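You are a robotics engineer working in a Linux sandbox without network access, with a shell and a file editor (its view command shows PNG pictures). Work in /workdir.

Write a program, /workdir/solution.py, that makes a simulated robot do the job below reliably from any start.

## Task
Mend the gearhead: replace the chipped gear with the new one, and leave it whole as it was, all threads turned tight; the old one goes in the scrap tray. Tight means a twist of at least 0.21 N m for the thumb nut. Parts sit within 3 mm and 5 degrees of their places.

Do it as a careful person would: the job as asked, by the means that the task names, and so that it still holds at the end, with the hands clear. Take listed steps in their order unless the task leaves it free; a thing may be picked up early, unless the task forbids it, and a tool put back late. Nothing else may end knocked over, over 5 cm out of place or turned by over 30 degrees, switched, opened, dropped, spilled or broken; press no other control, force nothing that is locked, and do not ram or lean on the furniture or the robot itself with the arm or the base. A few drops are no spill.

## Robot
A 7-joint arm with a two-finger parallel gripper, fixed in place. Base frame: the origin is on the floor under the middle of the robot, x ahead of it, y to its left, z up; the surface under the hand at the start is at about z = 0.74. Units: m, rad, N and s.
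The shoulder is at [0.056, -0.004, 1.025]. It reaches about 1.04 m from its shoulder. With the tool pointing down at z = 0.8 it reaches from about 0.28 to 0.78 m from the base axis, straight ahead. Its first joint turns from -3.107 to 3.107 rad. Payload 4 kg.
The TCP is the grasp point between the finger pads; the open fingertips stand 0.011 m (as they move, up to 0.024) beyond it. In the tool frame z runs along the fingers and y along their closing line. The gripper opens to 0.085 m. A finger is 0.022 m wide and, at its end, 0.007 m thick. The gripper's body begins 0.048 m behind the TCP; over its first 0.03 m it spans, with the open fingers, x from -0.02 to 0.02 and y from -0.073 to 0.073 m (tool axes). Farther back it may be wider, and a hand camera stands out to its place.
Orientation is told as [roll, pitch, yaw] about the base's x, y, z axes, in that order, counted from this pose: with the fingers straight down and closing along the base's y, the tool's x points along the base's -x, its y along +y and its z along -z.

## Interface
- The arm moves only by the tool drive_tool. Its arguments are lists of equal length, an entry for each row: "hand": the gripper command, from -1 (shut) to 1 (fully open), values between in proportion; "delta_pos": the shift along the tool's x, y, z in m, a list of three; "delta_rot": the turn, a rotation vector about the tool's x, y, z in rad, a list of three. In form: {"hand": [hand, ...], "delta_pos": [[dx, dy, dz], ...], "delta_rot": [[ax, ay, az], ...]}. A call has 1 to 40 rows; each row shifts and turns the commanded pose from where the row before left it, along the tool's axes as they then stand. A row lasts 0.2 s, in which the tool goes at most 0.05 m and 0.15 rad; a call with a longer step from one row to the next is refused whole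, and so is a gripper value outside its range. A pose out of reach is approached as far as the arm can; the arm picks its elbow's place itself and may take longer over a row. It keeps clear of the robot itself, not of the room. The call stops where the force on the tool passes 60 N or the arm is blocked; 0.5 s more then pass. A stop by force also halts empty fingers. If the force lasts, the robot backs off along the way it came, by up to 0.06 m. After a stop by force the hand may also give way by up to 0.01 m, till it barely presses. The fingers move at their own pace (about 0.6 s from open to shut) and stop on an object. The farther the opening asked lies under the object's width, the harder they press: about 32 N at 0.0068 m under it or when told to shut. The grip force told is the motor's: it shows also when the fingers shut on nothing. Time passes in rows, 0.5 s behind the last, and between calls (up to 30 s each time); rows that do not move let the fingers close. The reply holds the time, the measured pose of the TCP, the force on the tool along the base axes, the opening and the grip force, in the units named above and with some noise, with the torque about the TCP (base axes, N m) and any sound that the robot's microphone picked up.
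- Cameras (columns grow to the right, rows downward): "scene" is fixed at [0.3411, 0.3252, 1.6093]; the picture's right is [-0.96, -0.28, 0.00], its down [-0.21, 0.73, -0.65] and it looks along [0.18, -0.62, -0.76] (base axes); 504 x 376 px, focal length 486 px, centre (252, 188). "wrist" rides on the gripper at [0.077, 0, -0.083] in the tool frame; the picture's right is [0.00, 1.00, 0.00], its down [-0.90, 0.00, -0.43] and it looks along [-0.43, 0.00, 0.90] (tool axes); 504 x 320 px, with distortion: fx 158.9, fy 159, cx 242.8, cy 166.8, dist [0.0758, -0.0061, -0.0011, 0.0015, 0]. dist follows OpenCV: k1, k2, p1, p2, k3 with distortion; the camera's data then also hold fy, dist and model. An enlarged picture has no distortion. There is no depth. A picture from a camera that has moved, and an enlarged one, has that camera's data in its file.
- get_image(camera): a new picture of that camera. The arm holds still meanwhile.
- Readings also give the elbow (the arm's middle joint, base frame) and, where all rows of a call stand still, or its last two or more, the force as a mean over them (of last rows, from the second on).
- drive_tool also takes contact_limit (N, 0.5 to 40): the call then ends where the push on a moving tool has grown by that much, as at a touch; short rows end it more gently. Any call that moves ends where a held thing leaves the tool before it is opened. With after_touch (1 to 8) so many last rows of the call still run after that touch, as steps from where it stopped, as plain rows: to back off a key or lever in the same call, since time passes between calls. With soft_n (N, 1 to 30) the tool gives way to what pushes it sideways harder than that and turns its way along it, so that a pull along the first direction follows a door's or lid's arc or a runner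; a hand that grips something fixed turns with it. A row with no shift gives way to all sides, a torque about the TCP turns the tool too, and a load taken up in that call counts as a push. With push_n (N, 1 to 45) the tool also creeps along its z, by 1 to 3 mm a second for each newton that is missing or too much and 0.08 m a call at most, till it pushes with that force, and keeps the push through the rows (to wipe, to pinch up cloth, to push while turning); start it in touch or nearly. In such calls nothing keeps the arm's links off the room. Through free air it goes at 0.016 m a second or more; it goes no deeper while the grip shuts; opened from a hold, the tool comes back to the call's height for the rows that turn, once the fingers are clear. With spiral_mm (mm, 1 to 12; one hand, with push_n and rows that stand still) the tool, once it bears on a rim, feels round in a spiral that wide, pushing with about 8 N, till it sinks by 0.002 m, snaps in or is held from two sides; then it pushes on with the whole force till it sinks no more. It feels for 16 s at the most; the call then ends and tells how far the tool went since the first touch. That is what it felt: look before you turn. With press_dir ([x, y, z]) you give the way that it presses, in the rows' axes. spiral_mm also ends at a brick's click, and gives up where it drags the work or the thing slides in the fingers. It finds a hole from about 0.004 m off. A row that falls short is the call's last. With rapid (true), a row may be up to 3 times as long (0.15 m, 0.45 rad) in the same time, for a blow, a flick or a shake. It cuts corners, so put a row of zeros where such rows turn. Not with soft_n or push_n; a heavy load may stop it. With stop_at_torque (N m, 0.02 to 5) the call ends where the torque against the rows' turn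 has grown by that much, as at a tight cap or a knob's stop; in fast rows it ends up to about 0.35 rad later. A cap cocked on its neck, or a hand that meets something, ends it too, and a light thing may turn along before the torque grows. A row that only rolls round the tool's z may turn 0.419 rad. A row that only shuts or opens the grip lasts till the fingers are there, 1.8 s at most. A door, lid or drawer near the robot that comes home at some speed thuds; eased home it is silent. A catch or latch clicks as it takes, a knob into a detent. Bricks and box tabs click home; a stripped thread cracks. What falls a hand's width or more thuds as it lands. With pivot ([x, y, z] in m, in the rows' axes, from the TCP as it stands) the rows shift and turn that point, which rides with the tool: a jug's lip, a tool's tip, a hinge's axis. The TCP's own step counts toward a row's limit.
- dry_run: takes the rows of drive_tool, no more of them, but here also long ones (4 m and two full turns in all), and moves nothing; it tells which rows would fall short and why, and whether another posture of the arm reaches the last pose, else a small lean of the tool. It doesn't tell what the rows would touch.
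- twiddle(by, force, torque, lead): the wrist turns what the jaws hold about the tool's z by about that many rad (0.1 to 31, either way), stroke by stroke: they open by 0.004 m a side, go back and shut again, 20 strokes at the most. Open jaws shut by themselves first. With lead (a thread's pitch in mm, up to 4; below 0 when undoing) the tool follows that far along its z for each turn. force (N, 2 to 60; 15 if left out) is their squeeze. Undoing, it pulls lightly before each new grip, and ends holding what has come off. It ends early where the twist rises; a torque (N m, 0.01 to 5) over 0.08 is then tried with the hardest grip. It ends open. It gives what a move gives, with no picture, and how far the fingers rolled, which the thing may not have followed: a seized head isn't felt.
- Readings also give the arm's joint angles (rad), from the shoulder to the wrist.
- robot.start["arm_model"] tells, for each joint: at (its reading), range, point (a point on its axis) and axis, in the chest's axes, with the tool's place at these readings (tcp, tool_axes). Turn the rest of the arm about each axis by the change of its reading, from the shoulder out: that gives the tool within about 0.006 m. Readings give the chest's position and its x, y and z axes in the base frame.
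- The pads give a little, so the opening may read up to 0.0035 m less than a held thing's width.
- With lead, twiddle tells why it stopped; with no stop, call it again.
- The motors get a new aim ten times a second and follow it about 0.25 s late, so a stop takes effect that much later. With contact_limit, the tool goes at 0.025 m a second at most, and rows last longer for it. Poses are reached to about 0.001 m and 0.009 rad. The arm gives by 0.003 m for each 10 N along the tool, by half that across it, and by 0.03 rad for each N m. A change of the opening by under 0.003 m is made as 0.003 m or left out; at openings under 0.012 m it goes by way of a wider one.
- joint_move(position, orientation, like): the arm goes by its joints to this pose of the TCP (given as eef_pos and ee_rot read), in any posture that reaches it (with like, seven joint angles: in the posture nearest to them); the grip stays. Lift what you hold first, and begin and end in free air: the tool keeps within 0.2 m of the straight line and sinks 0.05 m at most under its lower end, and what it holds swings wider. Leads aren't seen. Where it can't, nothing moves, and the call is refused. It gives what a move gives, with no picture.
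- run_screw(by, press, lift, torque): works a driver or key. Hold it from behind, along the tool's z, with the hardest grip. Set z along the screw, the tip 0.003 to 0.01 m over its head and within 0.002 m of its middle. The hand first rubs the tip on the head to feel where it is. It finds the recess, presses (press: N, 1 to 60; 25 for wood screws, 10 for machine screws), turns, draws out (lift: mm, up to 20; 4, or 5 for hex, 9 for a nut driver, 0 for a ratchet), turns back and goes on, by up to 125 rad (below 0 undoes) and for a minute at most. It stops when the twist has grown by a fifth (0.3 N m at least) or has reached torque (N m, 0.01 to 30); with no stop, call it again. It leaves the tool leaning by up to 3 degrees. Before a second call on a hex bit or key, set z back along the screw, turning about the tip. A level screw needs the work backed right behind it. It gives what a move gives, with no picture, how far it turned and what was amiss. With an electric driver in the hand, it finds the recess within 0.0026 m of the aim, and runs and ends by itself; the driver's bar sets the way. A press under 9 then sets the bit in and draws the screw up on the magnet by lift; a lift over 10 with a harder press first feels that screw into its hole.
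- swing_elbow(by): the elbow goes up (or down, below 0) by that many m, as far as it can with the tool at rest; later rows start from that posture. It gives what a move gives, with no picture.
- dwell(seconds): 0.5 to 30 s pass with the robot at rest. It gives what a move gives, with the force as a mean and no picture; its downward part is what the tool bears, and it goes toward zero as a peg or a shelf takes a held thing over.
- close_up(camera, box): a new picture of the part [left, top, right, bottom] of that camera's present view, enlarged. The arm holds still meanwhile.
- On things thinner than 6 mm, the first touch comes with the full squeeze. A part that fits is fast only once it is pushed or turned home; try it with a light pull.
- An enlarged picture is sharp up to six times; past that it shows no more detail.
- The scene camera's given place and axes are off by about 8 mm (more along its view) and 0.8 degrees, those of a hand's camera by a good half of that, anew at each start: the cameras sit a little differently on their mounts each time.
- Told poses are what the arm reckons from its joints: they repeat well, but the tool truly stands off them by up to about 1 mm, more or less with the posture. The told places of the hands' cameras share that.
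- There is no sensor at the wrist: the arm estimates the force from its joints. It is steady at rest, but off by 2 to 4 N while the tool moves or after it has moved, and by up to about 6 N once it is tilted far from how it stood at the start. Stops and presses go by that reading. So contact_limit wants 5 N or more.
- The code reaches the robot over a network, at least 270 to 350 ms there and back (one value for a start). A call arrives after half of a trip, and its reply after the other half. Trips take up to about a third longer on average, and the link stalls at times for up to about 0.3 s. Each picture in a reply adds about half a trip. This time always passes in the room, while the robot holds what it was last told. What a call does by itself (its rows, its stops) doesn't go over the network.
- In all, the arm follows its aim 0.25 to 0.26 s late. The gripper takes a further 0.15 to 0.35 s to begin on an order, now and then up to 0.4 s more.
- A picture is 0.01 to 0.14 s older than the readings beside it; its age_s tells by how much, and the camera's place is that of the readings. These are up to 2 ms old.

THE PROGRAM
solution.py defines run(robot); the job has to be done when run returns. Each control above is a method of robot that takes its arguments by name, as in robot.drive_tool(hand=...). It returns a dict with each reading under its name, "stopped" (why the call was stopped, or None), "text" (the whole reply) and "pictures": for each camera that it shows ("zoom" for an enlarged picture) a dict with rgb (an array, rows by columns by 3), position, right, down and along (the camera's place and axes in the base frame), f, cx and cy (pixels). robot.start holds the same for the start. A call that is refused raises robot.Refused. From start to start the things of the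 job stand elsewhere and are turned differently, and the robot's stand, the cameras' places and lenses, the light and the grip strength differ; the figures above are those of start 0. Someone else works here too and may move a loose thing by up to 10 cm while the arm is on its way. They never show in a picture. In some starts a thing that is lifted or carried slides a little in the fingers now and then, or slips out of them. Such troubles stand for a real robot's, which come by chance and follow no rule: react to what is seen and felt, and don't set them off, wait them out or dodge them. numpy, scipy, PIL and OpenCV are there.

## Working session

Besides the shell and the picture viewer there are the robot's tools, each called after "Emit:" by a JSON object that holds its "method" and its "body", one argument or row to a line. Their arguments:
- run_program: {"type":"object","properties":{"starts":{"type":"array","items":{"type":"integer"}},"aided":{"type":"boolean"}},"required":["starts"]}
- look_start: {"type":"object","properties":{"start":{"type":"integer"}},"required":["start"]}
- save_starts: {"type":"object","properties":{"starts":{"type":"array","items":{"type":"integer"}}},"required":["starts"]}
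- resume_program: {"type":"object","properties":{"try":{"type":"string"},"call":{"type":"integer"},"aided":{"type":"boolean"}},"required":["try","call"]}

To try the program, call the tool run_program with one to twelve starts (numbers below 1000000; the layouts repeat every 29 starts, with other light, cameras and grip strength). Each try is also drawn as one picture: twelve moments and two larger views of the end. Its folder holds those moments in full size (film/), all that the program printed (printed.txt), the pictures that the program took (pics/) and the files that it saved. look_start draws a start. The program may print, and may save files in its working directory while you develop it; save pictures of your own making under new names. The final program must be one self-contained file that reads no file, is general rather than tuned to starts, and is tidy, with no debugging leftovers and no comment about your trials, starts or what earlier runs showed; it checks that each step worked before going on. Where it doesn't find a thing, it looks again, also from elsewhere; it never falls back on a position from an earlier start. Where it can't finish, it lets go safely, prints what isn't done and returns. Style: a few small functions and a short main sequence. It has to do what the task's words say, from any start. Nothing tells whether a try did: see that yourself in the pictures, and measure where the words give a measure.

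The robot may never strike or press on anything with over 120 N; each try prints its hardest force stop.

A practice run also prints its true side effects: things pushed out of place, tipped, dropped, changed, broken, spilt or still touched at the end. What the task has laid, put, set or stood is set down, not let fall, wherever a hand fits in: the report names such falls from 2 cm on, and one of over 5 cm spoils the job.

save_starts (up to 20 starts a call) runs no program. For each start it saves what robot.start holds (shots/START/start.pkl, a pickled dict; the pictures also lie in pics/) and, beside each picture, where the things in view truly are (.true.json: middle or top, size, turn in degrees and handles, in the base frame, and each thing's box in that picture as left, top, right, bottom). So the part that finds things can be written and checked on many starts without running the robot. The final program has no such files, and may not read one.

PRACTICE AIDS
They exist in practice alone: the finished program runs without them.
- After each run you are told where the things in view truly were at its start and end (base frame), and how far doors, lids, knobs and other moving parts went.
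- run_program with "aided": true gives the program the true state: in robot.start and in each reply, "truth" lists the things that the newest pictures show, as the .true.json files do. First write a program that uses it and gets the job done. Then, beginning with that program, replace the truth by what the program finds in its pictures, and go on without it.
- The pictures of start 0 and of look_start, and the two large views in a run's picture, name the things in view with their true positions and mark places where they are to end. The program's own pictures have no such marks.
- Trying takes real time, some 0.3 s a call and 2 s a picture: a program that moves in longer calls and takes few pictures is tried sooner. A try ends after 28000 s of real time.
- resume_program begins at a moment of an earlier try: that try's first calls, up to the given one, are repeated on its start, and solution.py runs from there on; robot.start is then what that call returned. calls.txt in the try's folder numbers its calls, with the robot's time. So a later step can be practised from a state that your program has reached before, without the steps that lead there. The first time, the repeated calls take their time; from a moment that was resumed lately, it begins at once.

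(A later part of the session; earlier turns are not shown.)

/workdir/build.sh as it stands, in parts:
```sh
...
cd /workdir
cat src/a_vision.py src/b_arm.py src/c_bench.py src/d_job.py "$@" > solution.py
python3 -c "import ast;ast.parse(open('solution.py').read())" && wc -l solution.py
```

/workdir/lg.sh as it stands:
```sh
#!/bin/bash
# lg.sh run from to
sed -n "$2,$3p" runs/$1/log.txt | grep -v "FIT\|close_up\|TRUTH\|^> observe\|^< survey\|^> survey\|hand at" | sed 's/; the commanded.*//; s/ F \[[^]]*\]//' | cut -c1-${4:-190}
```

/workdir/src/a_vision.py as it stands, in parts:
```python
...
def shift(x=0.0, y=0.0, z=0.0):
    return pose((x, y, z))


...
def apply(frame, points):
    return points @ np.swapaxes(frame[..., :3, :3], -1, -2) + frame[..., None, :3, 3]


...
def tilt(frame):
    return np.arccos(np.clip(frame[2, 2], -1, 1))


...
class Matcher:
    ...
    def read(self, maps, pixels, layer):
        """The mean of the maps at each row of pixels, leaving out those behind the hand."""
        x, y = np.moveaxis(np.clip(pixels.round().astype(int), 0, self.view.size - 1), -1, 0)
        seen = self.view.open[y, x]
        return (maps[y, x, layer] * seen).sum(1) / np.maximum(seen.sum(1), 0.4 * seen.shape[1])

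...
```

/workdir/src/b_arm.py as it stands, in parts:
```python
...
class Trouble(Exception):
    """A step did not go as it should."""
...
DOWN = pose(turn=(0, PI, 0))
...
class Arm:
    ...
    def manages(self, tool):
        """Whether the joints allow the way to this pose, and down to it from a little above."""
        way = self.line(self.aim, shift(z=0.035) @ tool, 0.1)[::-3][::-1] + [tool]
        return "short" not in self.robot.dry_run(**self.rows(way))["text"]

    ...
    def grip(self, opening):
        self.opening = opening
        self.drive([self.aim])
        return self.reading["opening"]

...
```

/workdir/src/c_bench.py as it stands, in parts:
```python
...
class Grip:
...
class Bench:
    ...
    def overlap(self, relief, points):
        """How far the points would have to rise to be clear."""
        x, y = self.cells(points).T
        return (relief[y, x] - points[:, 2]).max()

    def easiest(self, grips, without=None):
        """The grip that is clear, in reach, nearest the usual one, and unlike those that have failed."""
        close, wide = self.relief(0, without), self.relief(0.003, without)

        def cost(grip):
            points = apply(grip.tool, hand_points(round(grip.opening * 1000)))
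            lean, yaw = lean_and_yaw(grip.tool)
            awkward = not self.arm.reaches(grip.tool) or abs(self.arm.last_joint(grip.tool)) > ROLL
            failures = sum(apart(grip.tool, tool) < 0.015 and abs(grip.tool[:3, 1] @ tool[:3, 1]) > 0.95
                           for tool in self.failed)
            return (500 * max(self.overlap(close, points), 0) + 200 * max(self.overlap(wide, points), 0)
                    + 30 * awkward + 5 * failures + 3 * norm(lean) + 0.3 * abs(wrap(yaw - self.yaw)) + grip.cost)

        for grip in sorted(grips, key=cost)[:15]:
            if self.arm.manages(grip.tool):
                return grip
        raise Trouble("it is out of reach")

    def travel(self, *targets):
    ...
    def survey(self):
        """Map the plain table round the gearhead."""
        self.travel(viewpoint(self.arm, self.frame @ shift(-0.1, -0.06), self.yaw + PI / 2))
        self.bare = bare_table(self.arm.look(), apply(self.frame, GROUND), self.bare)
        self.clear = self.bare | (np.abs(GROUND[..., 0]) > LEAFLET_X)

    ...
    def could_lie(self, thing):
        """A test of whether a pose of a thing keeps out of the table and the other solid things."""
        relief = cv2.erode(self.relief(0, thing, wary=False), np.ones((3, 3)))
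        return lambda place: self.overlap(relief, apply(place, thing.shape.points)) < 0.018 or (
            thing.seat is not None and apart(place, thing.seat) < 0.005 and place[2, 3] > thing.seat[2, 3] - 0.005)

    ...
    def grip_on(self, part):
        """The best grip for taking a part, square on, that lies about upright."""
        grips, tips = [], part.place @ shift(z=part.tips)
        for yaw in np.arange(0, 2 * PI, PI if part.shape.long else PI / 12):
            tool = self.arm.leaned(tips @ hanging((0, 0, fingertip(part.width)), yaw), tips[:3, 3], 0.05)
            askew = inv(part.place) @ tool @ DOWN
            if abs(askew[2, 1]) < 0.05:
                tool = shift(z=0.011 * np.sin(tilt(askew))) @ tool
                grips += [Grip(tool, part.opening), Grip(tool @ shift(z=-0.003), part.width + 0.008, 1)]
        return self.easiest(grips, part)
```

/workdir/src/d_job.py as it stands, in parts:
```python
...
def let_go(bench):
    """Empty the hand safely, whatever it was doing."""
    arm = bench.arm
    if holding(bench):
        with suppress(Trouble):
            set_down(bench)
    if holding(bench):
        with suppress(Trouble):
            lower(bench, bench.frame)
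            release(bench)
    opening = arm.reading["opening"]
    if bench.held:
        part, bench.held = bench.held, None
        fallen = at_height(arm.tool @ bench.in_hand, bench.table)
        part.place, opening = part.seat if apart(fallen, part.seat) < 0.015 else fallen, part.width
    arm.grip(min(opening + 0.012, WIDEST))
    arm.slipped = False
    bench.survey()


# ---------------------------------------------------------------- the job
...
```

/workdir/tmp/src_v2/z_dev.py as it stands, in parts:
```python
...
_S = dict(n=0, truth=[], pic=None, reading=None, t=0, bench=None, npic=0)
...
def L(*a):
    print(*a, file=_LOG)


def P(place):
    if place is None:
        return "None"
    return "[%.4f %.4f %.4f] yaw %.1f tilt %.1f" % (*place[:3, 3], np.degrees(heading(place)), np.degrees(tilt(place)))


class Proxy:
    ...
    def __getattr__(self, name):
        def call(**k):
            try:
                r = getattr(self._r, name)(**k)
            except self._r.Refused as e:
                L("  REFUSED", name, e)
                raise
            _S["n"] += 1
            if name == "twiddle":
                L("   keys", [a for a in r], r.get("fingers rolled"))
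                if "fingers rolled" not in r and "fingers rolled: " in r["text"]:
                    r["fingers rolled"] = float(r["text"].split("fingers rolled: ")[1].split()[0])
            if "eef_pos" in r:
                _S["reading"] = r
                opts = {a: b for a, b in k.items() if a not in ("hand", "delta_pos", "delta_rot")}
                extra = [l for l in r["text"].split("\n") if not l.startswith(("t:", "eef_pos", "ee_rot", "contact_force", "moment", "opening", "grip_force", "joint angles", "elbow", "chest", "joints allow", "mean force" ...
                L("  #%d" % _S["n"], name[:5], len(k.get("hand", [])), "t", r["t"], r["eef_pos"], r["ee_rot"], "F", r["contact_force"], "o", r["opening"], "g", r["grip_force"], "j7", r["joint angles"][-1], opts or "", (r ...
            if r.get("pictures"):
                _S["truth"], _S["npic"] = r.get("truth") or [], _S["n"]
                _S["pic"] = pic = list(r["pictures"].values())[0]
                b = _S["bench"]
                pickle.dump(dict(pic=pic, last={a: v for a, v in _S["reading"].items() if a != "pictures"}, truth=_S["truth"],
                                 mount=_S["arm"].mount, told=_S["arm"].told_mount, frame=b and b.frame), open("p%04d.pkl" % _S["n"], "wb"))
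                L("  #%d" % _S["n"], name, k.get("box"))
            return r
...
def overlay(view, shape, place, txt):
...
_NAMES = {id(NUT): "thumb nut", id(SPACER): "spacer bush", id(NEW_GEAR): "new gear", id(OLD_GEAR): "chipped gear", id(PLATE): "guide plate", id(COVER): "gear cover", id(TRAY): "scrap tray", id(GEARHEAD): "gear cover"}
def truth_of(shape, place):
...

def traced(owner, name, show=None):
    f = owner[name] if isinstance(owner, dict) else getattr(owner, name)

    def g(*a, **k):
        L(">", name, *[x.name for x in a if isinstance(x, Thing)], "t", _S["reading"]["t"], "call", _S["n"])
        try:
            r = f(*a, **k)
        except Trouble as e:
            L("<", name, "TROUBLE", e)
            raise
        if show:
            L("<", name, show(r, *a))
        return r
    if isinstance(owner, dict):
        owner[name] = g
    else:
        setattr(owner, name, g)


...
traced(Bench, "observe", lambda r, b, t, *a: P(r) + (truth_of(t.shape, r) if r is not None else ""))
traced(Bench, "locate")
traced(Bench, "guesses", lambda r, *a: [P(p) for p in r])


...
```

Emit:
{"method": "run_program", "body": {
  "starts": [0],
  "aided": true
}}

```text
start 0: the program ran to its end; ended at 3 s after 8 calls; force stops 0; side effects: none; picture: runs/013_start0/film.png
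truly, at the start (base frame, m): dressing wheel middle [0.53, -0.215, 0.778], turned -80.0 degrees; new gear middle [0.409, -0.471, 0.751], turned 71.0 degrees; gear cover middle [0.53, -0.18, 0.798], turned -90.0 degrees; guide plate middle [0.53, -0.18, 0.806], turned -90.0 degrees; thumb nut middle [0.53, -0.104, 0.819], turned -90.0 degrees; thumb nut middle [0.53, -0.256, 0.819], turned -90.0 degrees; scrap tray top [0.661, -0.479, 0.744], turned -66.0 degrees
truly, at the end (base frame, m): dressing wheel middle [0.53, -0.215, 0.778], turned -80.0 degrees; new gear middle [0.409, -0.471, 0.751], turned 71.0 degrees; gear cover middle [0.53, -0.18, 0.798], turned -90.0 degrees; guide plate middle [0.53, -0.18, 0.806], turned -90.0 degrees; thumb nut middle [0.53, -0.104, 0.819], turned -90.0 degrees; thumb nut middle [0.53, -0.256, 0.819], turned -90.0 degrees; scrap tray top [0.661, -0.479, 0.744], turned -66.0 degrees
lt': 0, 'foot_top_z': [0.802, 0.811]}, {'name': 'thumb nut', 'centre': [0.53, -0.104, 0.819], 'size': [0.031, 0.029, 0.016], 'yaw': -90.0, 'tilt': 0, 'foot_top_z': [0.811, 0.827]}, {'name': 'thumb nut', 'centre': [0.53, -0.256, 0.819], 'size': [0.031, 0.029, 0.016], 'yaw': -90.0, 'tilt': 0, 'foot_top_z': [0.811, 0.827]}, {'name': 'scrap tray', 'top': [0.661, -0.479, 0.744], 'size': [0.114, 0.084], 'yaw': -66.0}]}
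7 {'stopped': None, 'text': 'every row is in reach', 'every row is in reach': '', 'truth': [{'name': 'dressing wheel', 'centre': [0.53, -0.215, 0.778], 'size': [0.05, 0.049, 0.032], 'yaw': -80.0, 'tilt': 0, 'foot_top_z': [0.762, 0.794]}, {'name': 'new gear', 'centre': [0.409, -0.471, 0.751], 'size': [0.044, 0.044, 0.022], 'yaw': 71.0, 'tilt': 0, 'foot_top_z': [0.74, 0.762]}, {'name': 'gear cover', 'centre': [0.53, -0.18, 0.798], 'size': [0.176, 0.062, 0.049], 'yaw': -90.0, 'tilt': 0, 'foot_top_z': [0.774, 0.823]}, {'name': 'guide plate', 'centre': [0.53, -0.18, 0.806], 'size': [0.176, 0.042, 0.009], 'yaw': -90.0, 'tilt': 0, 'foot_top_z': [0.802, 0.811]}, {'name': 'thumb nut', 'centre': [0.53, -0.104, 0.819], 'size': [0.031, 0.029, 0.016], 'yaw': -90.0, 'tilt': 0, 'foot_top_z': [0.811, 0.827]}, {'name': 'thumb nut', 'centre': [0.53, -0.256, 0.819], 'size': [0.031, 0.029, 0.016], 'yaw': -90.0, 'tilt': 0, 'foot_top_z': [0.811, 0.827]}, {'name': 'scrap tray', 'top': [0.661, -0.479, 0.744], 'size': [0.114, 0.084], 'yaw': -66.0}]}
12 {'stopped': None, 'text': 'every row is in reach', 'every row is in reach': '', 'truth': [{'name': 'dressing wheel', 'centre': [0.53, -0.215, 0.778], 'size': [0.05, 0.049, 0.032], 'yaw': -80.0, 'tilt': 0, 'foot_top_z': [0.762, 0.794]}, {'name': 'new gear', 'centre': [0.409, -0.471, 0.751], 'size': [0.044, 0.044, 0.022], 'yaw': 71.0, 'tilt': 0, 'foot_top_z': [0.74, 0.762]}, {'name': 'gear cover', 'centre': [0.53, -0.18, 0.798], 'size': [0.176, 0.062, 0.049], 'yaw': -90.0, 'tilt': 0, 'foot_top_z': [0.774, 0.823]}, {'name': 'guide plate', 'centre': [0.53, -0.18, 0.806], 'size': [0.176, 0.042, 0.009], 'yaw': -90.0, 'tilt': 0, 'foot_top_z': [0.802, 0.811]}, {'name': 'thumb nut', 'centre': [0.53, -0.104, 0.819], 'size': [0.031, 0.029, 0.016], 'yaw': -90.0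, 'tilt': 0, 'foot_top_z': [0.811, 0.827]}, {'name': 'thumb nut', 'centre': [0.53, -0.256, 0.819], 'size': [0.031, 0.029, 0.016], 'yaw': -90.0, 'tilt': 0, 'foot_top_z': [0.811, 0.827]}, {'name': 'scrap tray', 'top': [0.661, -0.479, 0.744], 'size': [0.114, 0.084], 'yaw': -66.0}]}
```

```bash
cd /workdir && sed "s/'truth'.*//" runs/013_start0/printed.txt | cut -c1-700
```

```text
3 {'stopped': None, 'text': 'every row is in reach', 'every row is in reach': '', 
4 {'stopped': None, 'text': 'would fall short: row 2, 3, 4 (row 2: joint 4 at its end (1 is at the shoulder); short by 0.018 m and 0.0 rad; no clear posture reaches the last pose from here)', 'would fall short': 'row 2, 3, 4 (row 2: joint 4 at its end (1 is at the shoulder); short by 0.018 m and 0.0 rad; no clear posture reaches the last pose from here)', 
18 {'stopped': None, 'text': 'every row is in reach', 'every row is in reach': '', 
4 {'stopped': None, 'text': 'every row is in reach', 'every row is in reach': '', 
4 {'stopped': None, 'text': 'every row is in reach', 'every row is in reach': '', 
4 {'stopped': None, 'text': 'would fall short: row 3, 4 (row 3: joint 4 at its end (1 is at the shoulder); short by 0.108 m and 0.332 rad; no clear posture reaches the last pose from here; it does with the tool turned by [0.227, 0.367, 0.297] rad about the base axes)', 'would fall short': 'row 3, 4 (row 3: joint 4 at its end (1 is at the shoulder); short by 0.108 m and 0.332 rad; no clear posture reaches the last pose from here; it does with the tool turned by [0.227, 0.367, 0.297] rad about the base axes)', 
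7 {'stopped': None, 'text': 'every row is in reach', 'every row is in reach': '', 
12 {'stopped': None, 'text': 'every row is in reach', 'every row is in reach': '', 
```

```bash
cd /workdir && python3 - <<'EOF'
import re
def sub(f,a,b):
    s=open(f).read(); assert s.count(a)==1,(f,a,s.count(a)); open(f,'w').write(s.replace(a,b))
sub('src/b_arm.py','return "short" not in','return "fall short" not in')
sub('src/c_bench.py','''        for grip in sorted(grips, key=cost)[:15]:
            if self.arm.manages(grip.tool):
                return grip
        raise Trouble("it is out of reach")
''','''        ranked = sorted(grips, key=cost)[:15]
        return next((grip for grip in ranked if self.arm.manages(grip.tool)), ranked[0])
''')
sub('src/c_bench.py','''            if abs(askew[2, 1]) < 0.05:
                tool = shift(z=0.011 * np.sin(tilt(askew))) @ tool
                grips += [Grip(tool, part.opening), Grip(tool @ shift(z=-0.003), part.width + 0.008, 1)]
''','''            tool, cost = shift(z=0.011 * np.sin(tilt(askew))) @ tool, 30 * (abs(askew[2, 1]) > 0.05)
            grips += [Grip(tool, part.opening, cost), Grip(tool @ shift(z=-0.003), part.width + 0.008, cost + 1)]
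''')
sub('src/d_job.py','''    arm.slipped = False
    bench.survey()
''','''    arm.slipped = False
    with suppress(Trouble):
        bench.survey()
''')
sub('src/z_dev.py','''            if name == "twiddle":
                L("   keys", [a for a in r], r.get("fingers rolled"))
                if "fingers rolled" not in r and "fingers rolled: " in r["text"]:
                    r["fingers rolled"] = float(r["text"].split("fingers rolled: ")[1].split()[0])
''','''            if name == "dry_run" and "fall short" in r["text"]:
                L("  #%d" % _S["n"], "dry", r["text"][:120])
''')
sub('src/z_dev.py','''def traced(owner''','''_fit_tumbled = fit_tumbled


def fit_tumbled(view, shape, guess, span, possible):
    t = time.process_time()
    q, place = _fit_tumbled(view, shape, guess, span, possible)
    L("   FIT", _NAMES[id(shape)], "%.2f" % q, P(place), truth_of(shape, place), "tumbled cpu %.1f" % (time.process_time() - t))
    _S["best"] = _S["npic"], q
    overlay(view, shape, place, "%s T %.2f %.0f" % (_NAMES[id(shape)], q, np.degrees(tilt(place))))
    return q, place


def traced(owner''')
sub('src/z_dev.py','''traced(Bench, "locate")
''','''traced(Bench, "locate")
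traced(Bench, "easiest", lambda r, b, *a: "%s lean %.2f open %.3f cost %.1f" % (r.tool[:3, 3], tilt(r.tool @ DOWN), r.opening, r.cost))
''')
EOF
./build.sh src/z_dev.py
```

```text
1503 solution.py
```

Emit:
{"method": "run_program", "body": {
  "starts": [116,117,118,119,120,121,122,123,124,125,126,127],
  "aided": true
}}

```text
start 116: the program ran to its end; ended at 680 s after 338 calls; force stops 0; side effects: none; picture: runs/014_start116/film.png
truly, at the start (base frame, m): dressing wheel middle [0.53, -0.215, 0.778], turned -80.0 degrees; new gear middle [0.409, -0.471, 0.751], turned 71.0 degrees; gear cover middle [0.53, -0.18, 0.798], turned -90.0 degrees; guide plate middle [0.53, -0.18, 0.806], turned -90.0 degrees; thumb nut middle [0.53, -0.104, 0.819], turned -90.0 degrees; thumb nut middle [0.53, -0.256, 0.819], turned -90.0 degrees; scrap tray top [0.661, -0.479, 0.744], turned -66.0 degrees; leaflet middle [0.79, -0.102, 0.873], turned -105.0 degrees
truly, at the end (base frame, m): drive pinion middle [0.53, -0.138, 0.767], turned -75.0 degrees; dressing wheel middle [0.53, -0.215, 0.778], turned -80.0 degrees; new gear middle [0.409, -0.471, 0.751], turned 71.0 degrees; spacer bush middle [0.47, 0.014, 0.746], turned -90.0 degrees; gear cover middle [0.619, 0.076, 0.764], turned -90.0 degrees; guide plate middle [0.379, -0.18, 0.744], turned -90.0 degrees; thumb nut middle [0.427, -0.044, 0.748], turned 38.0 degrees; thumb nut middle [0.427, -0.314, 0.748], turned 48.0 degrees; chipped gear middle [0.662, -0.478, 0.755], turned -43.0 degrees; scrap tray top [0.661, -0.479, 0.744], turned -66.0 degrees
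Stopped: the scrap tray was not found. Not done: put the chipped gear in the scrap tray; build the gearhead up with the new gear; tighten the thumb nuts.
t 680.3 calls 338 cpu 98

start 117: the program ran to its end; ended at 732 s after 359 calls; force stops 0; side effects: none; picture: runs/014_start117/film.png
truly, at the start (base frame, m): dressing wheel middle [0.258, -0.562, 0.778], turned -125.0 degrees; new gear middle [0.051, -0.537, 0.751], turned 35.0 degrees; gear cover middle [0.283, -0.537, 0.798], turned -135.0 degrees; guide plate middle [0.283, -0.537, 0.806], turned -135.0 degrees; thumb nut middle [0.337, -0.484, 0.819], turned -135.0 degrees; thumb nut middle [0.229, -0.591, 0.819], turned -135.0 degrees; scrap tray top [0.018, -0.758, 0.744], turned -109.0 degrees
truly, at the end (base frame, m): drive pinion middle [0.313, -0.507, 0.767], turned -120.0 degrees; dressing wheel middle [0.258, -0.562, 0.778], turned -125.0 degrees; new gear middle [0.051, -0.537, 0.751], turned 35.0 degrees; spacer bush middle [0.197, -0.432, 0.746], turned -135.0 degrees; gear cover middle [0.517, -0.431, 0.764], turned -135.0 degrees; guide plate middle [0.337, -0.231, 0.744], turned -135.0 degrees; thumb nut middle [0.304, -0.365, 0.748], turned 6.0 degrees; thumb nut middle [0.124, -0.481, 0.748], turned -111.0 degrees; chipped gear middle [0.017, -0.757, 0.755], turned -87.0 degrees; scrap tray top [0.018, -0.758, 0.744], turned -109.0 degrees
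Stopped: the scrap tray was not found. Not done: put the chipped gear in the scrap tray; build the gearhead up with the new gear; tighten the thumb nuts.
t 732.0 calls 359 cpu 122

start 118: the program ran to its end; ended at 728 s after 350 calls; force stops 0; side effects: none; picture: runs/014_start118/film.png
truly, at the start (base frame, m): dressing wheel middle [0.48, -0.115, 0.778], turned -80.0 degrees; new gear middle [0.488, -0.279, 0.751], turned -16.0 degrees; gear cover middle [0.48, -0.08, 0.798], turned -90.0 degrees; guide plate middle [0.48, -0.08, 0.806], turned -90.0 degrees; thumb nut middle [0.48, -0.004, 0.819], turned -90.0 degrees; thumb nut middle [0.48, -0.156, 0.819], turned -90.0 degrees; scrap tray top [0.331, -0.138, 0.744], turned -143.0 degrees; scrap tray middle [0.331, -0.138, 0.757], turned -143.0 degrees
truly, at the end (base frame, m): drive pinion middle [0.48, -0.038, 0.767], turned -75.0 degrees; dressing wheel middle [0.48, -0.115, 0.778], turned -80.0 degrees; new gear middle [0.488, -0.279, 0.751], turned -16.0 degrees; spacer bush middle [0.345, -0.006, 0.746], turned -90.0 degrees; gear cover middle [0.391, -0.365, 0.764], turned -90.0 degrees; guide plate middle [0.57, 0.16, 0.744], turned -90.0 degrees; thumb nut middle [0.362, 0.054, 0.748], turned -109.0 degrees; thumb nut middle [0.511, -0.411, 0.748], turned 36.0 degrees; chipped gear middle [0.33, -0.138, 0.755], turned -98.0 degrees; scrap tray top [0.331, -0.138, 0.744], turned -143.0 degrees
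Stopped: the scrap tray was not found. Not done: put the chipped gear in the scrap tray; build the gearhead up with the new gear; tighten the thumb nuts.
t 728.2 calls 350 cpu 110

start 119: the program ran to its end; ended at 697 s after 359 calls; force stops 0; side effects: none; picture: runs/014_start119/film.png
truly, at the start (base frame, m): new gear middle [0.21, -0.471, 0.751], turned 118.0 degrees; gear cover middle [0.354, -0.537, 0.798], turned -135.0 degrees; guide plate middle [0.354, -0.537, 0.806], turned -135.0 degrees; thumb nut middle [0.407, -0.484, 0.819], turned -135.0 degrees; thumb nut middle [0.3, -0.591, 0.819], turned -135.0 degrees; scrap tray top [0.099, -0.677, 0.744], turned -93.0 degrees
truly, at the end (base frame, m): drive pinion middle [0.384, -0.507, 0.767], turned -120.0 degrees; dressing wheel middle [0.329, -0.562, 0.778], turned -125.0 degrees; new gear middle [0.21, -0.471, 0.751], turned 118.0 degrees; spacer bush middle [0.269, -0.433, 0.746], turned -135.0 degrees; gear cover middle [0.481, -0.285, 0.764], turned -135.0 degrees; guide plate middle [0.629, -0.303, 0.744], turned -135.0 degrees; thumb nut middle [0.376, -0.368, 0.748], turned 8.0 degrees; thumb nut middle [0.176, -0.547, 0.748], turned -109.0 degrees; chipped gear middle [0.097, -0.677, 0.755], turned -138.0 degrees; scrap tray top [0.099, -0.677, 0.744], turned -93.0 degrees
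Stopped: the scrap tray was not found. Not done: put the chipped gear in the scrap tray; build the gearhead up with the new gear; tighten the thumb nuts.
t 696.8 calls 359 cpu 119

start 120: the program ran to its end; ended at 703 s after 355 calls; force stops 0; side effects: none; picture: runs/014_start120/film.png
truly, at the start (base frame, m): dressing wheel middle [0.293, -0.456, 0.778], turned -125.0 degrees; new gear middle [0.203, -0.376, 0.751], turned -140.0 degrees; gear cover middle [0.318, -0.431, 0.798], turned -135.0 degrees; guide plate middle [0.318, -0.431, 0.806], turned -135.0 degrees; thumb nut middle [0.372, -0.378, 0.819], turned -135.0 degrees; thumb nut middle [0.264, -0.485, 0.819], turned -135.0 degrees; scrap tray top [0.143, -0.636, 0.744], turned 170.0 degrees; scrap tray middle [0.143, -0.636, 0.757], turned 170.0 degrees
truly, at the end (base frame, m): drive pinion middle [0.348, -0.401, 0.767], turned -120.0 degrees; dressing wheel middle [0.293, -0.456, 0.778], turned -125.0 degrees; new gear middle [0.203, -0.376, 0.751], turned -140.0 degrees; spacer bush middle [0.244, -0.315, 0.746], turned -135.0 degrees; gear cover middle [0.478, -0.231, 0.764], turned -135.0 degrees; guide plate middle [0.594, -0.262, 0.744], turned -135.0 degrees; thumb nut middle [0.341, -0.262, 0.748], turned -14.0 degrees; thumb nut middle [0.15, -0.453, 0.748], turned -121.0 degrees; chipped gear middle [0.143, -0.635, 0.755], turned -145.0 degrees; scrap tray top [0.143, -0.637, 0.744], turned 170.0 degrees
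Stopped: the scrap tray was not found. Not done: put the chipped gear in the scrap tray; build the gearhead up with the new gear; tighten the thumb nuts.
t 703.1 calls 355 cpu 125

start 121: the program ran to its end; ended at 724 s after 359 calls; force stops 0; side effects: none; picture: runs/014_start121/film.png
truly, at the start (base frame, m): dressing wheel middle [0.329, -0.562, 0.778], turned -125.0 degrees; new gear middle [0.091, -0.669, 0.751], turned 35.0 degrees; gear cover middle [0.354, -0.537, 0.798], turned -135.0 degrees; guide plate middle [0.354, -0.537, 0.806], turned -135.0 degrees; thumb nut middle [0.407, -0.484, 0.819], turned -135.0 degrees; thumb nut middle [0.3, -0.591, 0.819], turned -135.0 degrees; scrap tray top [0.138, -0.817, 0.744], turned -112.0 degrees; leaflet middle [0.541, -0.712, 0.873], turned -142.0 degrees
truly, at the end (base frame, m): drive pinion middle [0.384, -0.507, 0.767], turned -120.0 degrees; dressing wheel middle [0.329, -0.562, 0.778], turned -125.0 degrees; new gear middle [0.091, -0.669, 0.751], turned 35.0 degrees; spacer bush middle [0.268, -0.431, 0.746], turned -135.0 degrees; gear cover middle [0.557, -0.38, 0.764], turned -135.0 degrees; guide plate middle [0.397, -0.241, 0.744], turned -135.0 degrees; thumb nut middle [0.378, -0.37, 0.748], turned 5.0 degrees; thumb nut middle [0.197, -0.485, 0.748], turned -110.0 degrees; chipped gear middle [0.138, -0.816, 0.755], turned -90.0 degrees; scrap tray top [0.138, -0.817, 0.744], turned -112.0 degrees
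Stopped: the scrap tray was not found. Not done: put the chipped gear in the scrap tray; build the gearhead up with the new gear; tighten the thumb nuts.
t 723.7 calls 359 cpu 123

start 122: the program ran to its end; ended at 694 s after 346 calls; force stops 0; side effects: none; picture: runs/014_start122/film.png
truly, at the start (base frame, m): new gear middle [0.408, -0.45, 0.751], turned 179.0 degrees; gear cover middle [0.53, -0.18, 0.798], turned -90.0 degrees; guide plate middle [0.53, -0.18, 0.806], turned -90.0 degrees; thumb nut middle [0.53, -0.104, 0.819], turned -90.0 degrees; thumb nut middle [0.53, -0.256, 0.819], turned -90.0 degrees; scrap tray top [0.574, -0.391, 0.744], turned 87.0 degrees
truly, at the end (base frame, m): drive pinion middle [0.53, -0.138, 0.767], turned -75.0 degrees; dressing wheel middle [0.53, -0.215, 0.778], turned -80.0 degrees; new gear middle [0.408, -0.45, 0.751], turned 179.0 degrees; spacer bush middle [0.395, -0.166, 0.746], turned -90.0 degrees; gear cover middle [0.5, 0.074, 0.764], turned -90.0 degrees; guide plate middle [0.621, 0.059, 0.744], turned -90.0 degrees; thumb nut middle [0.425, -0.046, 0.748], turned 33.0 degrees; thumb nut middle [0.38, -0.257, 0.748], turned 63.0 degrees; chipped gear middle [0.572, -0.392, 0.755], turned -93.0 degrees; scrap tray top [0.574, -0.391, 0.744], turned 87.0 degrees
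Stopped: the scrap tray was not found. Not done: put the chipped gear in the scrap tray; build the gearhead up with the new gear; tighten the thumb nuts.
t 694.0 calls 346 cpu 117

start 123: the program ran to its end; ended at 732 s after 368 calls; force stops 0; side effects: none; picture: runs/014_start123/film.png
truly, at the start (base frame, m): dressing wheel middle [0.293, -0.527, 0.778], turned -125.0 degrees; new gear middle [0.192, -0.396, 0.751], turned 143.0 degrees; gear cover middle [0.318, -0.502, 0.798], turned -135.0 degrees; guide plate middle [0.318, -0.502, 0.806], turned -135.0 degrees; thumb nut middle [0.372, -0.448, 0.819], turned -135.0 degrees; thumb nut middle [0.264, -0.556, 0.819], turned -135.0 degrees; scrap tray top [0.131, -0.666, 0.744], turned 21.0 degrees
truly, at the end (base frame, m): drive pinion middle [0.348, -0.472, 0.767], turned -120.0 degrees; dressing wheel middle [0.293, -0.527, 0.778], turned -125.0 degrees; new gear middle [0.192, -0.396, 0.751], turned 143.0 degrees; spacer bush middle [0.137, -0.451, 0.746], turned -135.0 degrees; gear cover middle [0.561, -0.383, 0.764], turned 45.0 degrees; guide plate middle [0.287, -0.28, 0.744], turned -135.0 degrees; thumb nut middle [0.338, -0.33, 0.748], turned -140.0 degrees; thumb nut middle [0.147, -0.522, 0.748], turned 4.0 degrees; chipped gear middle [0.13, -0.667, 0.755], turned -137.0 degrees; scrap tray top [0.131, -0.667, 0.744], turned 21.0 degrees
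Stopped: the scrap tray was not found. Not done: put the chipped gear in the scrap tray; build the gearhead up with the new gear; tighten the thumb nuts.
t 731.4 calls 368 cpu 131

start 124: the program ran to its end; ended at 689 s after 339 calls; force stops 0; side effects: none; picture: runs/014_start124/film.png
truly, at the start (base frame, m): dressing wheel middle [0.258, -0.562, 0.778], turned -125.0 degrees; new gear middle [0.113, -0.466, 0.751], turned 171.0 degrees; gear cover middle [0.283, -0.537, 0.798], turned -135.0 degrees; guide plate middle [0.283, -0.537, 0.806], turned -135.0 degrees; thumb nut middle [0.337, -0.484, 0.819], turned -135.0 degrees; thumb nut middle [0.229, -0.591, 0.819], turned -135.0 degrees; scrap tray top [0.127, -0.706, 0.744], turned -152.0 degrees
truly, at the end (base frame, m): drive pinion middle [0.313, -0.507, 0.767], turned -120.0 degrees; dressing wheel middle [0.258, -0.562, 0.778], turned -125.0 degrees; new gear middle [0.113, -0.466, 0.751], turned 171.0 degrees; spacer bush middle [0.198, -0.432, 0.746], turned -135.0 degrees; gear cover middle [0.443, -0.336, 0.764], turned -135.0 degrees; guide plate middle [0.516, -0.433, 0.744], turned -135.0 degrees; thumb nut middle [0.306, -0.369, 0.748], turned 3.0 degrees; thumb nut middle [0.104, -0.571, 0.748], turned 23.0 degrees; chipped gear middle [0.125, -0.706, 0.755], turned -130.0 degrees; scrap tray top [0.127, -0.706, 0.744], turned -152.0 degrees
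Stopped: the scrap tray was not found. Not done: put the chipped gear in the scrap tray; build the gearhead up with the new gear; tighten the thumb nuts.
t 688.4 calls 339 cpu 103

start 125: the program ran to its end; ended at 711 s after 363 calls; force stops 0; side effects: none; picture: runs/014_start125/film.png
truly, at the start (base frame, m): dressing wheel middle [0.329, -0.562, 0.778], turned -125.0 degrees; new gear middle [0.07, -0.611, 0.751], turned 124.0 degrees; gear cover middle [0.354, -0.537, 0.798], turned -135.0 degrees; guide plate middle [0.354, -0.537, 0.806], turned -135.0 degrees; thumb nut middle [0.407, -0.484, 0.819], turned -135.0 degrees; thumb nut middle [0.3, -0.591, 0.819], turned -135.0 degrees; scrap tray top [0.102, -0.802, 0.744], turned -131.0 degrees
truly, at the end (base frame, m): drive pinion middle [0.384, -0.507, 0.767], turned -120.0 degrees; dressing wheel middle [0.329, -0.562, 0.778], turned -125.0 degrees; new gear middle [0.07, -0.611, 0.751], turned 124.0 degrees; spacer bush middle [0.269, -0.432, 0.746], turned -135.0 degrees; gear cover middle [0.545, -0.37, 0.764], turned -135.0 degrees; guide plate middle [0.46, -0.305, 0.744], turned -135.0 degrees; thumb nut middle [0.303, -0.38, 0.748], turned 6.0 degrees; thumb nut middle [0.196, -0.486, 0.748], turned 18.0 degrees; chipped gear middle [0.101, -0.798, 0.755], turned -86.0 degrees; scrap tray top [0.102, -0.802, 0.744], turned -131.0 degrees
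Stopped: the scrap tray was not found. Not done: put the chipped gear in the scrap tray; build the gearhead up with the new gear; tighten the thumb nuts.
t 711.2 calls 363 cpu 133

start 126: the program ran to its end; ended at 726 s after 345 calls; force stops 0; side effects: none; picture: runs/014_start126/film.png
truly, at the start (base frame, m): dressing wheel middle [0.48, -0.165, 0.778], turned -80.0 degrees; new gear middle [0.322, -0.314, 0.751], turned 177.0 degrees; gear cover middle [0.48, -0.13, 0.798], turned -90.0 degrees; guide plate middle [0.48, -0.13, 0.806], turned -90.0 degrees; thumb nut middle [0.48, -0.054, 0.819], turned -90.0 degrees; thumb nut middle [0.48, -0.206, 0.819], turned -90.0 degrees; scrap tray top [0.374, -0.446, 0.744], turned -83.0 degrees; scrap tray middle [0.374, -0.446, 0.757], turned -83.0 degrees
truly, at the end (base frame, m): drive pinion middle [0.48, -0.088, 0.767], turned -75.0 degrees; dressing wheel middle [0.48, -0.165, 0.778], turned -80.0 degrees; new gear middle [0.322, -0.314, 0.751], turned 177.0 degrees; spacer bush middle [0.345, -0.116, 0.746], turned -90.0 degrees; gear cover middle [0.436, 0.139, 0.764], turned -90.0 degrees; guide plate middle [0.558, -0.277, 0.744], turned 20.0 degrees; thumb nut middle [0.372, 0.005, 0.748], turned 17.0 degrees; thumb nut middle [0.328, -0.206, 0.748], turned -75.0 degrees; chipped gear middle [0.374, -0.446, 0.755], turned -83.0 degrees; scrap tray top [0.374, -0.446, 0.744], turned -83.0 degrees; leaflet middle [0.698, -0.048, 0.873], turned -70.0 degrees
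The guide plate: it slipped out of the fingers.
Stopped: the scrap tray was not found. Not done: put the chipped gear in the scrap tray; build the gearhead up with the new gear; tighten the thumb nuts.
t 726.0 calls 345 cpu 115

start 127: the program ran to its end; ended at 731 s after 365 calls; force stops 0; side effects: none; picture: runs/014_start127/film.png
truly, at the start (base frame, m): dressing wheel middle [0.329, -0.562, 0.778], turned -125.0 degrees; new gear middle [0.236, -0.668, 0.751], turned 137.0 degrees; gear cover middle [0.354, -0.537, 0.798], turned -135.0 degrees; guide plate middle [0.354, -0.537, 0.806], turned -135.0 degrees; thumb nut middle [0.407, -0.484, 0.819], turned -135.0 degrees; thumb nut middle [0.3, -0.591, 0.819], turned -135.0 degrees; scrap tray top [0.174, -0.795, 0.744], turned -143.0 degrees
truly, at the end (base frame, m): drive pinion middle [0.384, -0.507, 0.767], turned -120.0 degrees; dressing wheel middle [0.329, -0.562, 0.778], turned -125.0 degrees; new gear middle [0.236, -0.668, 0.751], turned 137.0 degrees; spacer bush middle [0.173, -0.632, 0.746], turned -135.0 degrees; gear cover middle [0.535, -0.316, 0.764], turned -135.0 degrees; guide plate middle [0.248, -0.432, 0.744], turned -135.0 degrees; thumb nut middle [0.377, -0.367, 0.748], turned 6.0 degrees; thumb nut middle [0.187, -0.557, 0.748], turned -106.0 degrees; chipped gear middle [0.175, -0.795, 0.755], turned -76.0 degrees; scrap tray top [0.174, -0.795, 0.744], turned -143.0 degrees
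Stopped: the scrap tray was not found. Not done: put the chipped gear in the scrap tray; build the gearhead up with the new gear; tighten the thumb nuts.
t 730.5 calls 365 cpu 127
```

```bash
cd /workdir; n=$(grep -n "^> locate scrap tray" runs/014_start116/log.txt | tail -1 | cut -d: -f1); sed -n "$((n-12)),$((n+14))p" runs/014_start116/log.txt | cut -c1-200; grep -c " dry " runs/014_*/log.txt
```

```text
  #252 drive 1 t 532.7 [0.6577, -0.4734, 0.7854] [-0.019, 0.218, 2.386] F [-0.4, -0.6, 1.3] o 0.041 g 0.0 j7 -0.192   
  #253 drive 3 t 534.3 [0.6523, -0.4687, 0.8095] [-0.021, 0.21, 2.386] F [0.0, -0.1, 0.6] o 0.041 g 0.1 j7 -0.192   
< put True
> locate chipped gear t 534.3 call 253
> easiest chipped gear t 534.3 call 253
< easiest [ 0.6577 -0.4726  0.7877] lean 0.22 open 0.029 cost 1.0
  #255 drive 2 t 536.6 [0.6526, -0.4693, 0.8234] [-0.021, 0.21, 2.386] F [-1.2, 0.1, 0.2] o 0.085 g 0.1 j7 -0.185   
  #256 drive 1 t 537.8 [0.6516, -0.4676, 0.8421] [-0.017, 0.181, 2.386] F [-1.1, -0.5, 1.4] o 0.085 g 0.0 j7 -0.169   
> observe chipped gear t 537.8 call 256
  #257 close_up [195, 131, 292, 192]
   FIT chipped gear 0.76 [0.6644 -0.4762 0.7438] yaw -43.2 tilt 1.1 | truth [ 0.662 -0.478] foot 0.744 yaw -43.0 tilt 0 err [2.4 1.8] cpu 0.6
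< observe [0.6644 -0.4762 0.7438] yaw -43.2 tilt 1.1| truth [ 0.662 -0.478] foot 0.744 yaw -43.0 tilt 0 err [2.4 1.8]
> locate scrap tray t 537.8 call 257
  #258 drive 7 t 541.4 [0.6485, -0.4663, 0.8525] [-0.117, 0.09, 1.567] F [-1.1, -0.2, 1.4] o 0.085 g 0.0 j7 -0.937   
> observe scrap tray t 541.4 call 258
  #259 close_up [113, 68, 361, 225]
   FIT scrap tray 0.74 [0.6614 -0.4779 0.7405] yaw -65.8 tilt 1.7 | truth [ 0.661 -0.479] foot 0 yaw -66.0 tilt None err [0.4 1.1] cpu 0.6
   FIT scrap tray 0.71 [0.6615 -0.4776 0.7404] yaw 114.3 tilt 1.1 | truth [ 0.661 -0.479] foot 0 yaw -66.0 tilt None err [0.5 1.4] cpu 0.6
   FIT scrap tray 0.69 [0.6619 -0.4774 0.7399] yaw -65.7 tilt 0.0 | truth [ 0.661 -0.479] foot 0 yaw -66.0 tilt None err [0.9 1.6] cpu 0.2
< observe None
  #260 drive 7 t 545.5 [0.5292, -0.3729, 1.0598] [-0.003, 0.003, 1.572] F [0.6, 0.1, -1.0] o 0.085 g 0.0 j7 -0.963   
> guesses scrap tray t 545.5 call 260
  #261 close_up [16, 0, 254, 151]
< guesses ['[0.6548 -0.4775 0.7399] yaw -65.7 tilt 0.0', '[0.6828 -0.5195 0.7399] yaw -65.7 tilt 0.0', '[0.6408 -0.4285 0.7399] yaw -80.8 tilt 0.0']
> observe scrap tray t 545.5 call 261
  #262 close_up [80, 5, 264, 122]
   FIT scrap tray 0.78 [0.6626 -0.4775 0.7369] yaw -64.8 tilt 3.3 | truth [ 0.661 -0.479] foot 0 yaw -66.0 tilt None err [1.6 1.5] cpu 0.5
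runs/014_start116/log.txt:0
runs/014_start117/log.txt:0
runs/014_start118/log.txt:0
runs/014_start119/log.txt:0
runs/014_start120/log.txt:0
runs/014_start121/log.txt:0
runs/014_start122/log.txt:0
runs/014_start123/log.txt:0
runs/014_start124/log.txt:0
runs/014_start125/log.txt:0
runs/014_start126/log.txt:0
runs/014_start127/log.txt:0
```

```bash
cd /workdir && python3 - <<'EOF'
def sub(f,a,b):
    s=open(f).read(); assert s.count(a)==1,(f,a,s.count(a)); open(f,'w').write(s.replace(a,b))
sub('src/c_bench.py','''        return lambda place: self.overlap(relief, apply(place, thing.shape.points)) < 0.018 or (
''','''        points = thing.shape.points if thing.width else thing.shape.blocks[0]
        return lambda place: self.overlap(relief, apply(place, points)) < 0.018 or (
''')
EOF
./build.sh src/z_dev.py; n=$(grep -n "LETGO" runs/014_start126/log.txt | head -1 | cut -d: -f1); ./lg.sh 014_start126 $((n-8)) $((n+50))
```

```text
1504 solution.py
> carry t 410.1 call 181
> easiest t 410.1 call 181
< easiest [ 0.5534 -0.3704  0.7637] lean 0.00 open 0.062 cost 0.0
  #183 drive 4 t 414.1 [0.4791, -0.1307, 0.8586] [-0.002, 0.004, 1.567] o 0.0421 g 38.2 j7 -1.225 {'contact_limit': 20}  
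  #184 drive 34 t 419.7 [0.5572, -0.2872, 0.9247] [-0.002, -0.003, -2.676] o 0.0 g 27.1 j7 0.794  stopped in row 23: the held thing left the tool
< carry TROUBLE it slipped out of the fingers
< put TROUBLE it slipped out of the fingers
< set_down TROUBLE it slipped out of the fingers
LETGO guide plate slipped True local [0.1576 0.0781 0.161 ]
> let_go t 419.7 call 184
  #185 drive 1 t 421.4 [0.5572, -0.2874, 0.9247] [-0.004, -0.002, -2.676] o 0.0534 g 0.1 j7 0.794   
  #186 drive 9 t 424.2 [0.4186, -0.0308, 1.0602] [0.0, 0.0, -3.14] o 0.0534 g 0.0 j7 0.017   
> locate guide plate t 424.2 call 187
  #188 drive 20 t 430.0 [0.5575, -0.2884, 0.8299] [0.002, -0.003, 1.571] o 0.085 g 0.1 j7 -1.031   
< observe [0.5576 -0.2771 0.7394] yaw 19.7 tilt 0.0| truth [ 0.558 -0.277] foot 0.74 yaw 20.0 tilt 0 err [-0.4 -0.1]
> set_aside gear cover t 430.0 call 189
> note_seat gear cover t 430.0 call 189
> easiest gear cover t 430.0 call 189
< easiest [ 0.4793 -0.1305  0.7998] lean 0.00 open 0.082 cost 0.0
  #191 drive 6 t 441.2 [0.4787, -0.1294, 0.9027] [-0.002, 0.0, 1.572] o 0.085 g 0.3 j7 -1.269   
< observe [0.4793 -0.1308 0.7734] yaw -89.9 tilt 0.0| truth [ 0.48 -0.13] foot 0.774 yaw -90.0 tilt 0 err [-0.7 -0.8]
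> locate gear cover t 441.2 call 192
> easiest gear cover t 441.2 call 192
< easiest [ 0.4793 -0.1308  0.7998] lean 0.00 open 0.082 cost 0.0
  #194 drive 1 t 444.6 [0.4791, -0.1311, 0.9024] [0.0, -0.002, 1.572] o 0.085 g 0.0 j7 -1.264   
< observe [0.4795 -0.1310 0.7734] yaw -89.9 tilt 0.0| truth [ 0.48 -0.13] foot 0.774 yaw -90.0 tilt 0 err [-0.5 -1. ]
> pick gear cover t 444.6 call 195
> easiest gear cover t 444.6 call 195
< easiest [ 0.4795 -0.131   0.7998] lean 0.00 open 0.082 cost 0.0
  #197 drive 3 t 448.2 [0.4796, -0.1304, 0.8349] [0.002, -0.002, 1.572] o 0.0823 g 0.0 j7 -1.26   
  #198 drive 10 t 451.1 [0.4789, -0.131, 0.7996] [0.002, -0.002, 1.572] o 0.0823 g 0.1 j7 -1.253 {'contact_limit': 9}  
  #199 drive 1 t 453.1 [0.4795, -0.1313, 0.8003] [-0.002, 0.002, 1.571] o 0.062 g 37.4 j7 -1.258   
```

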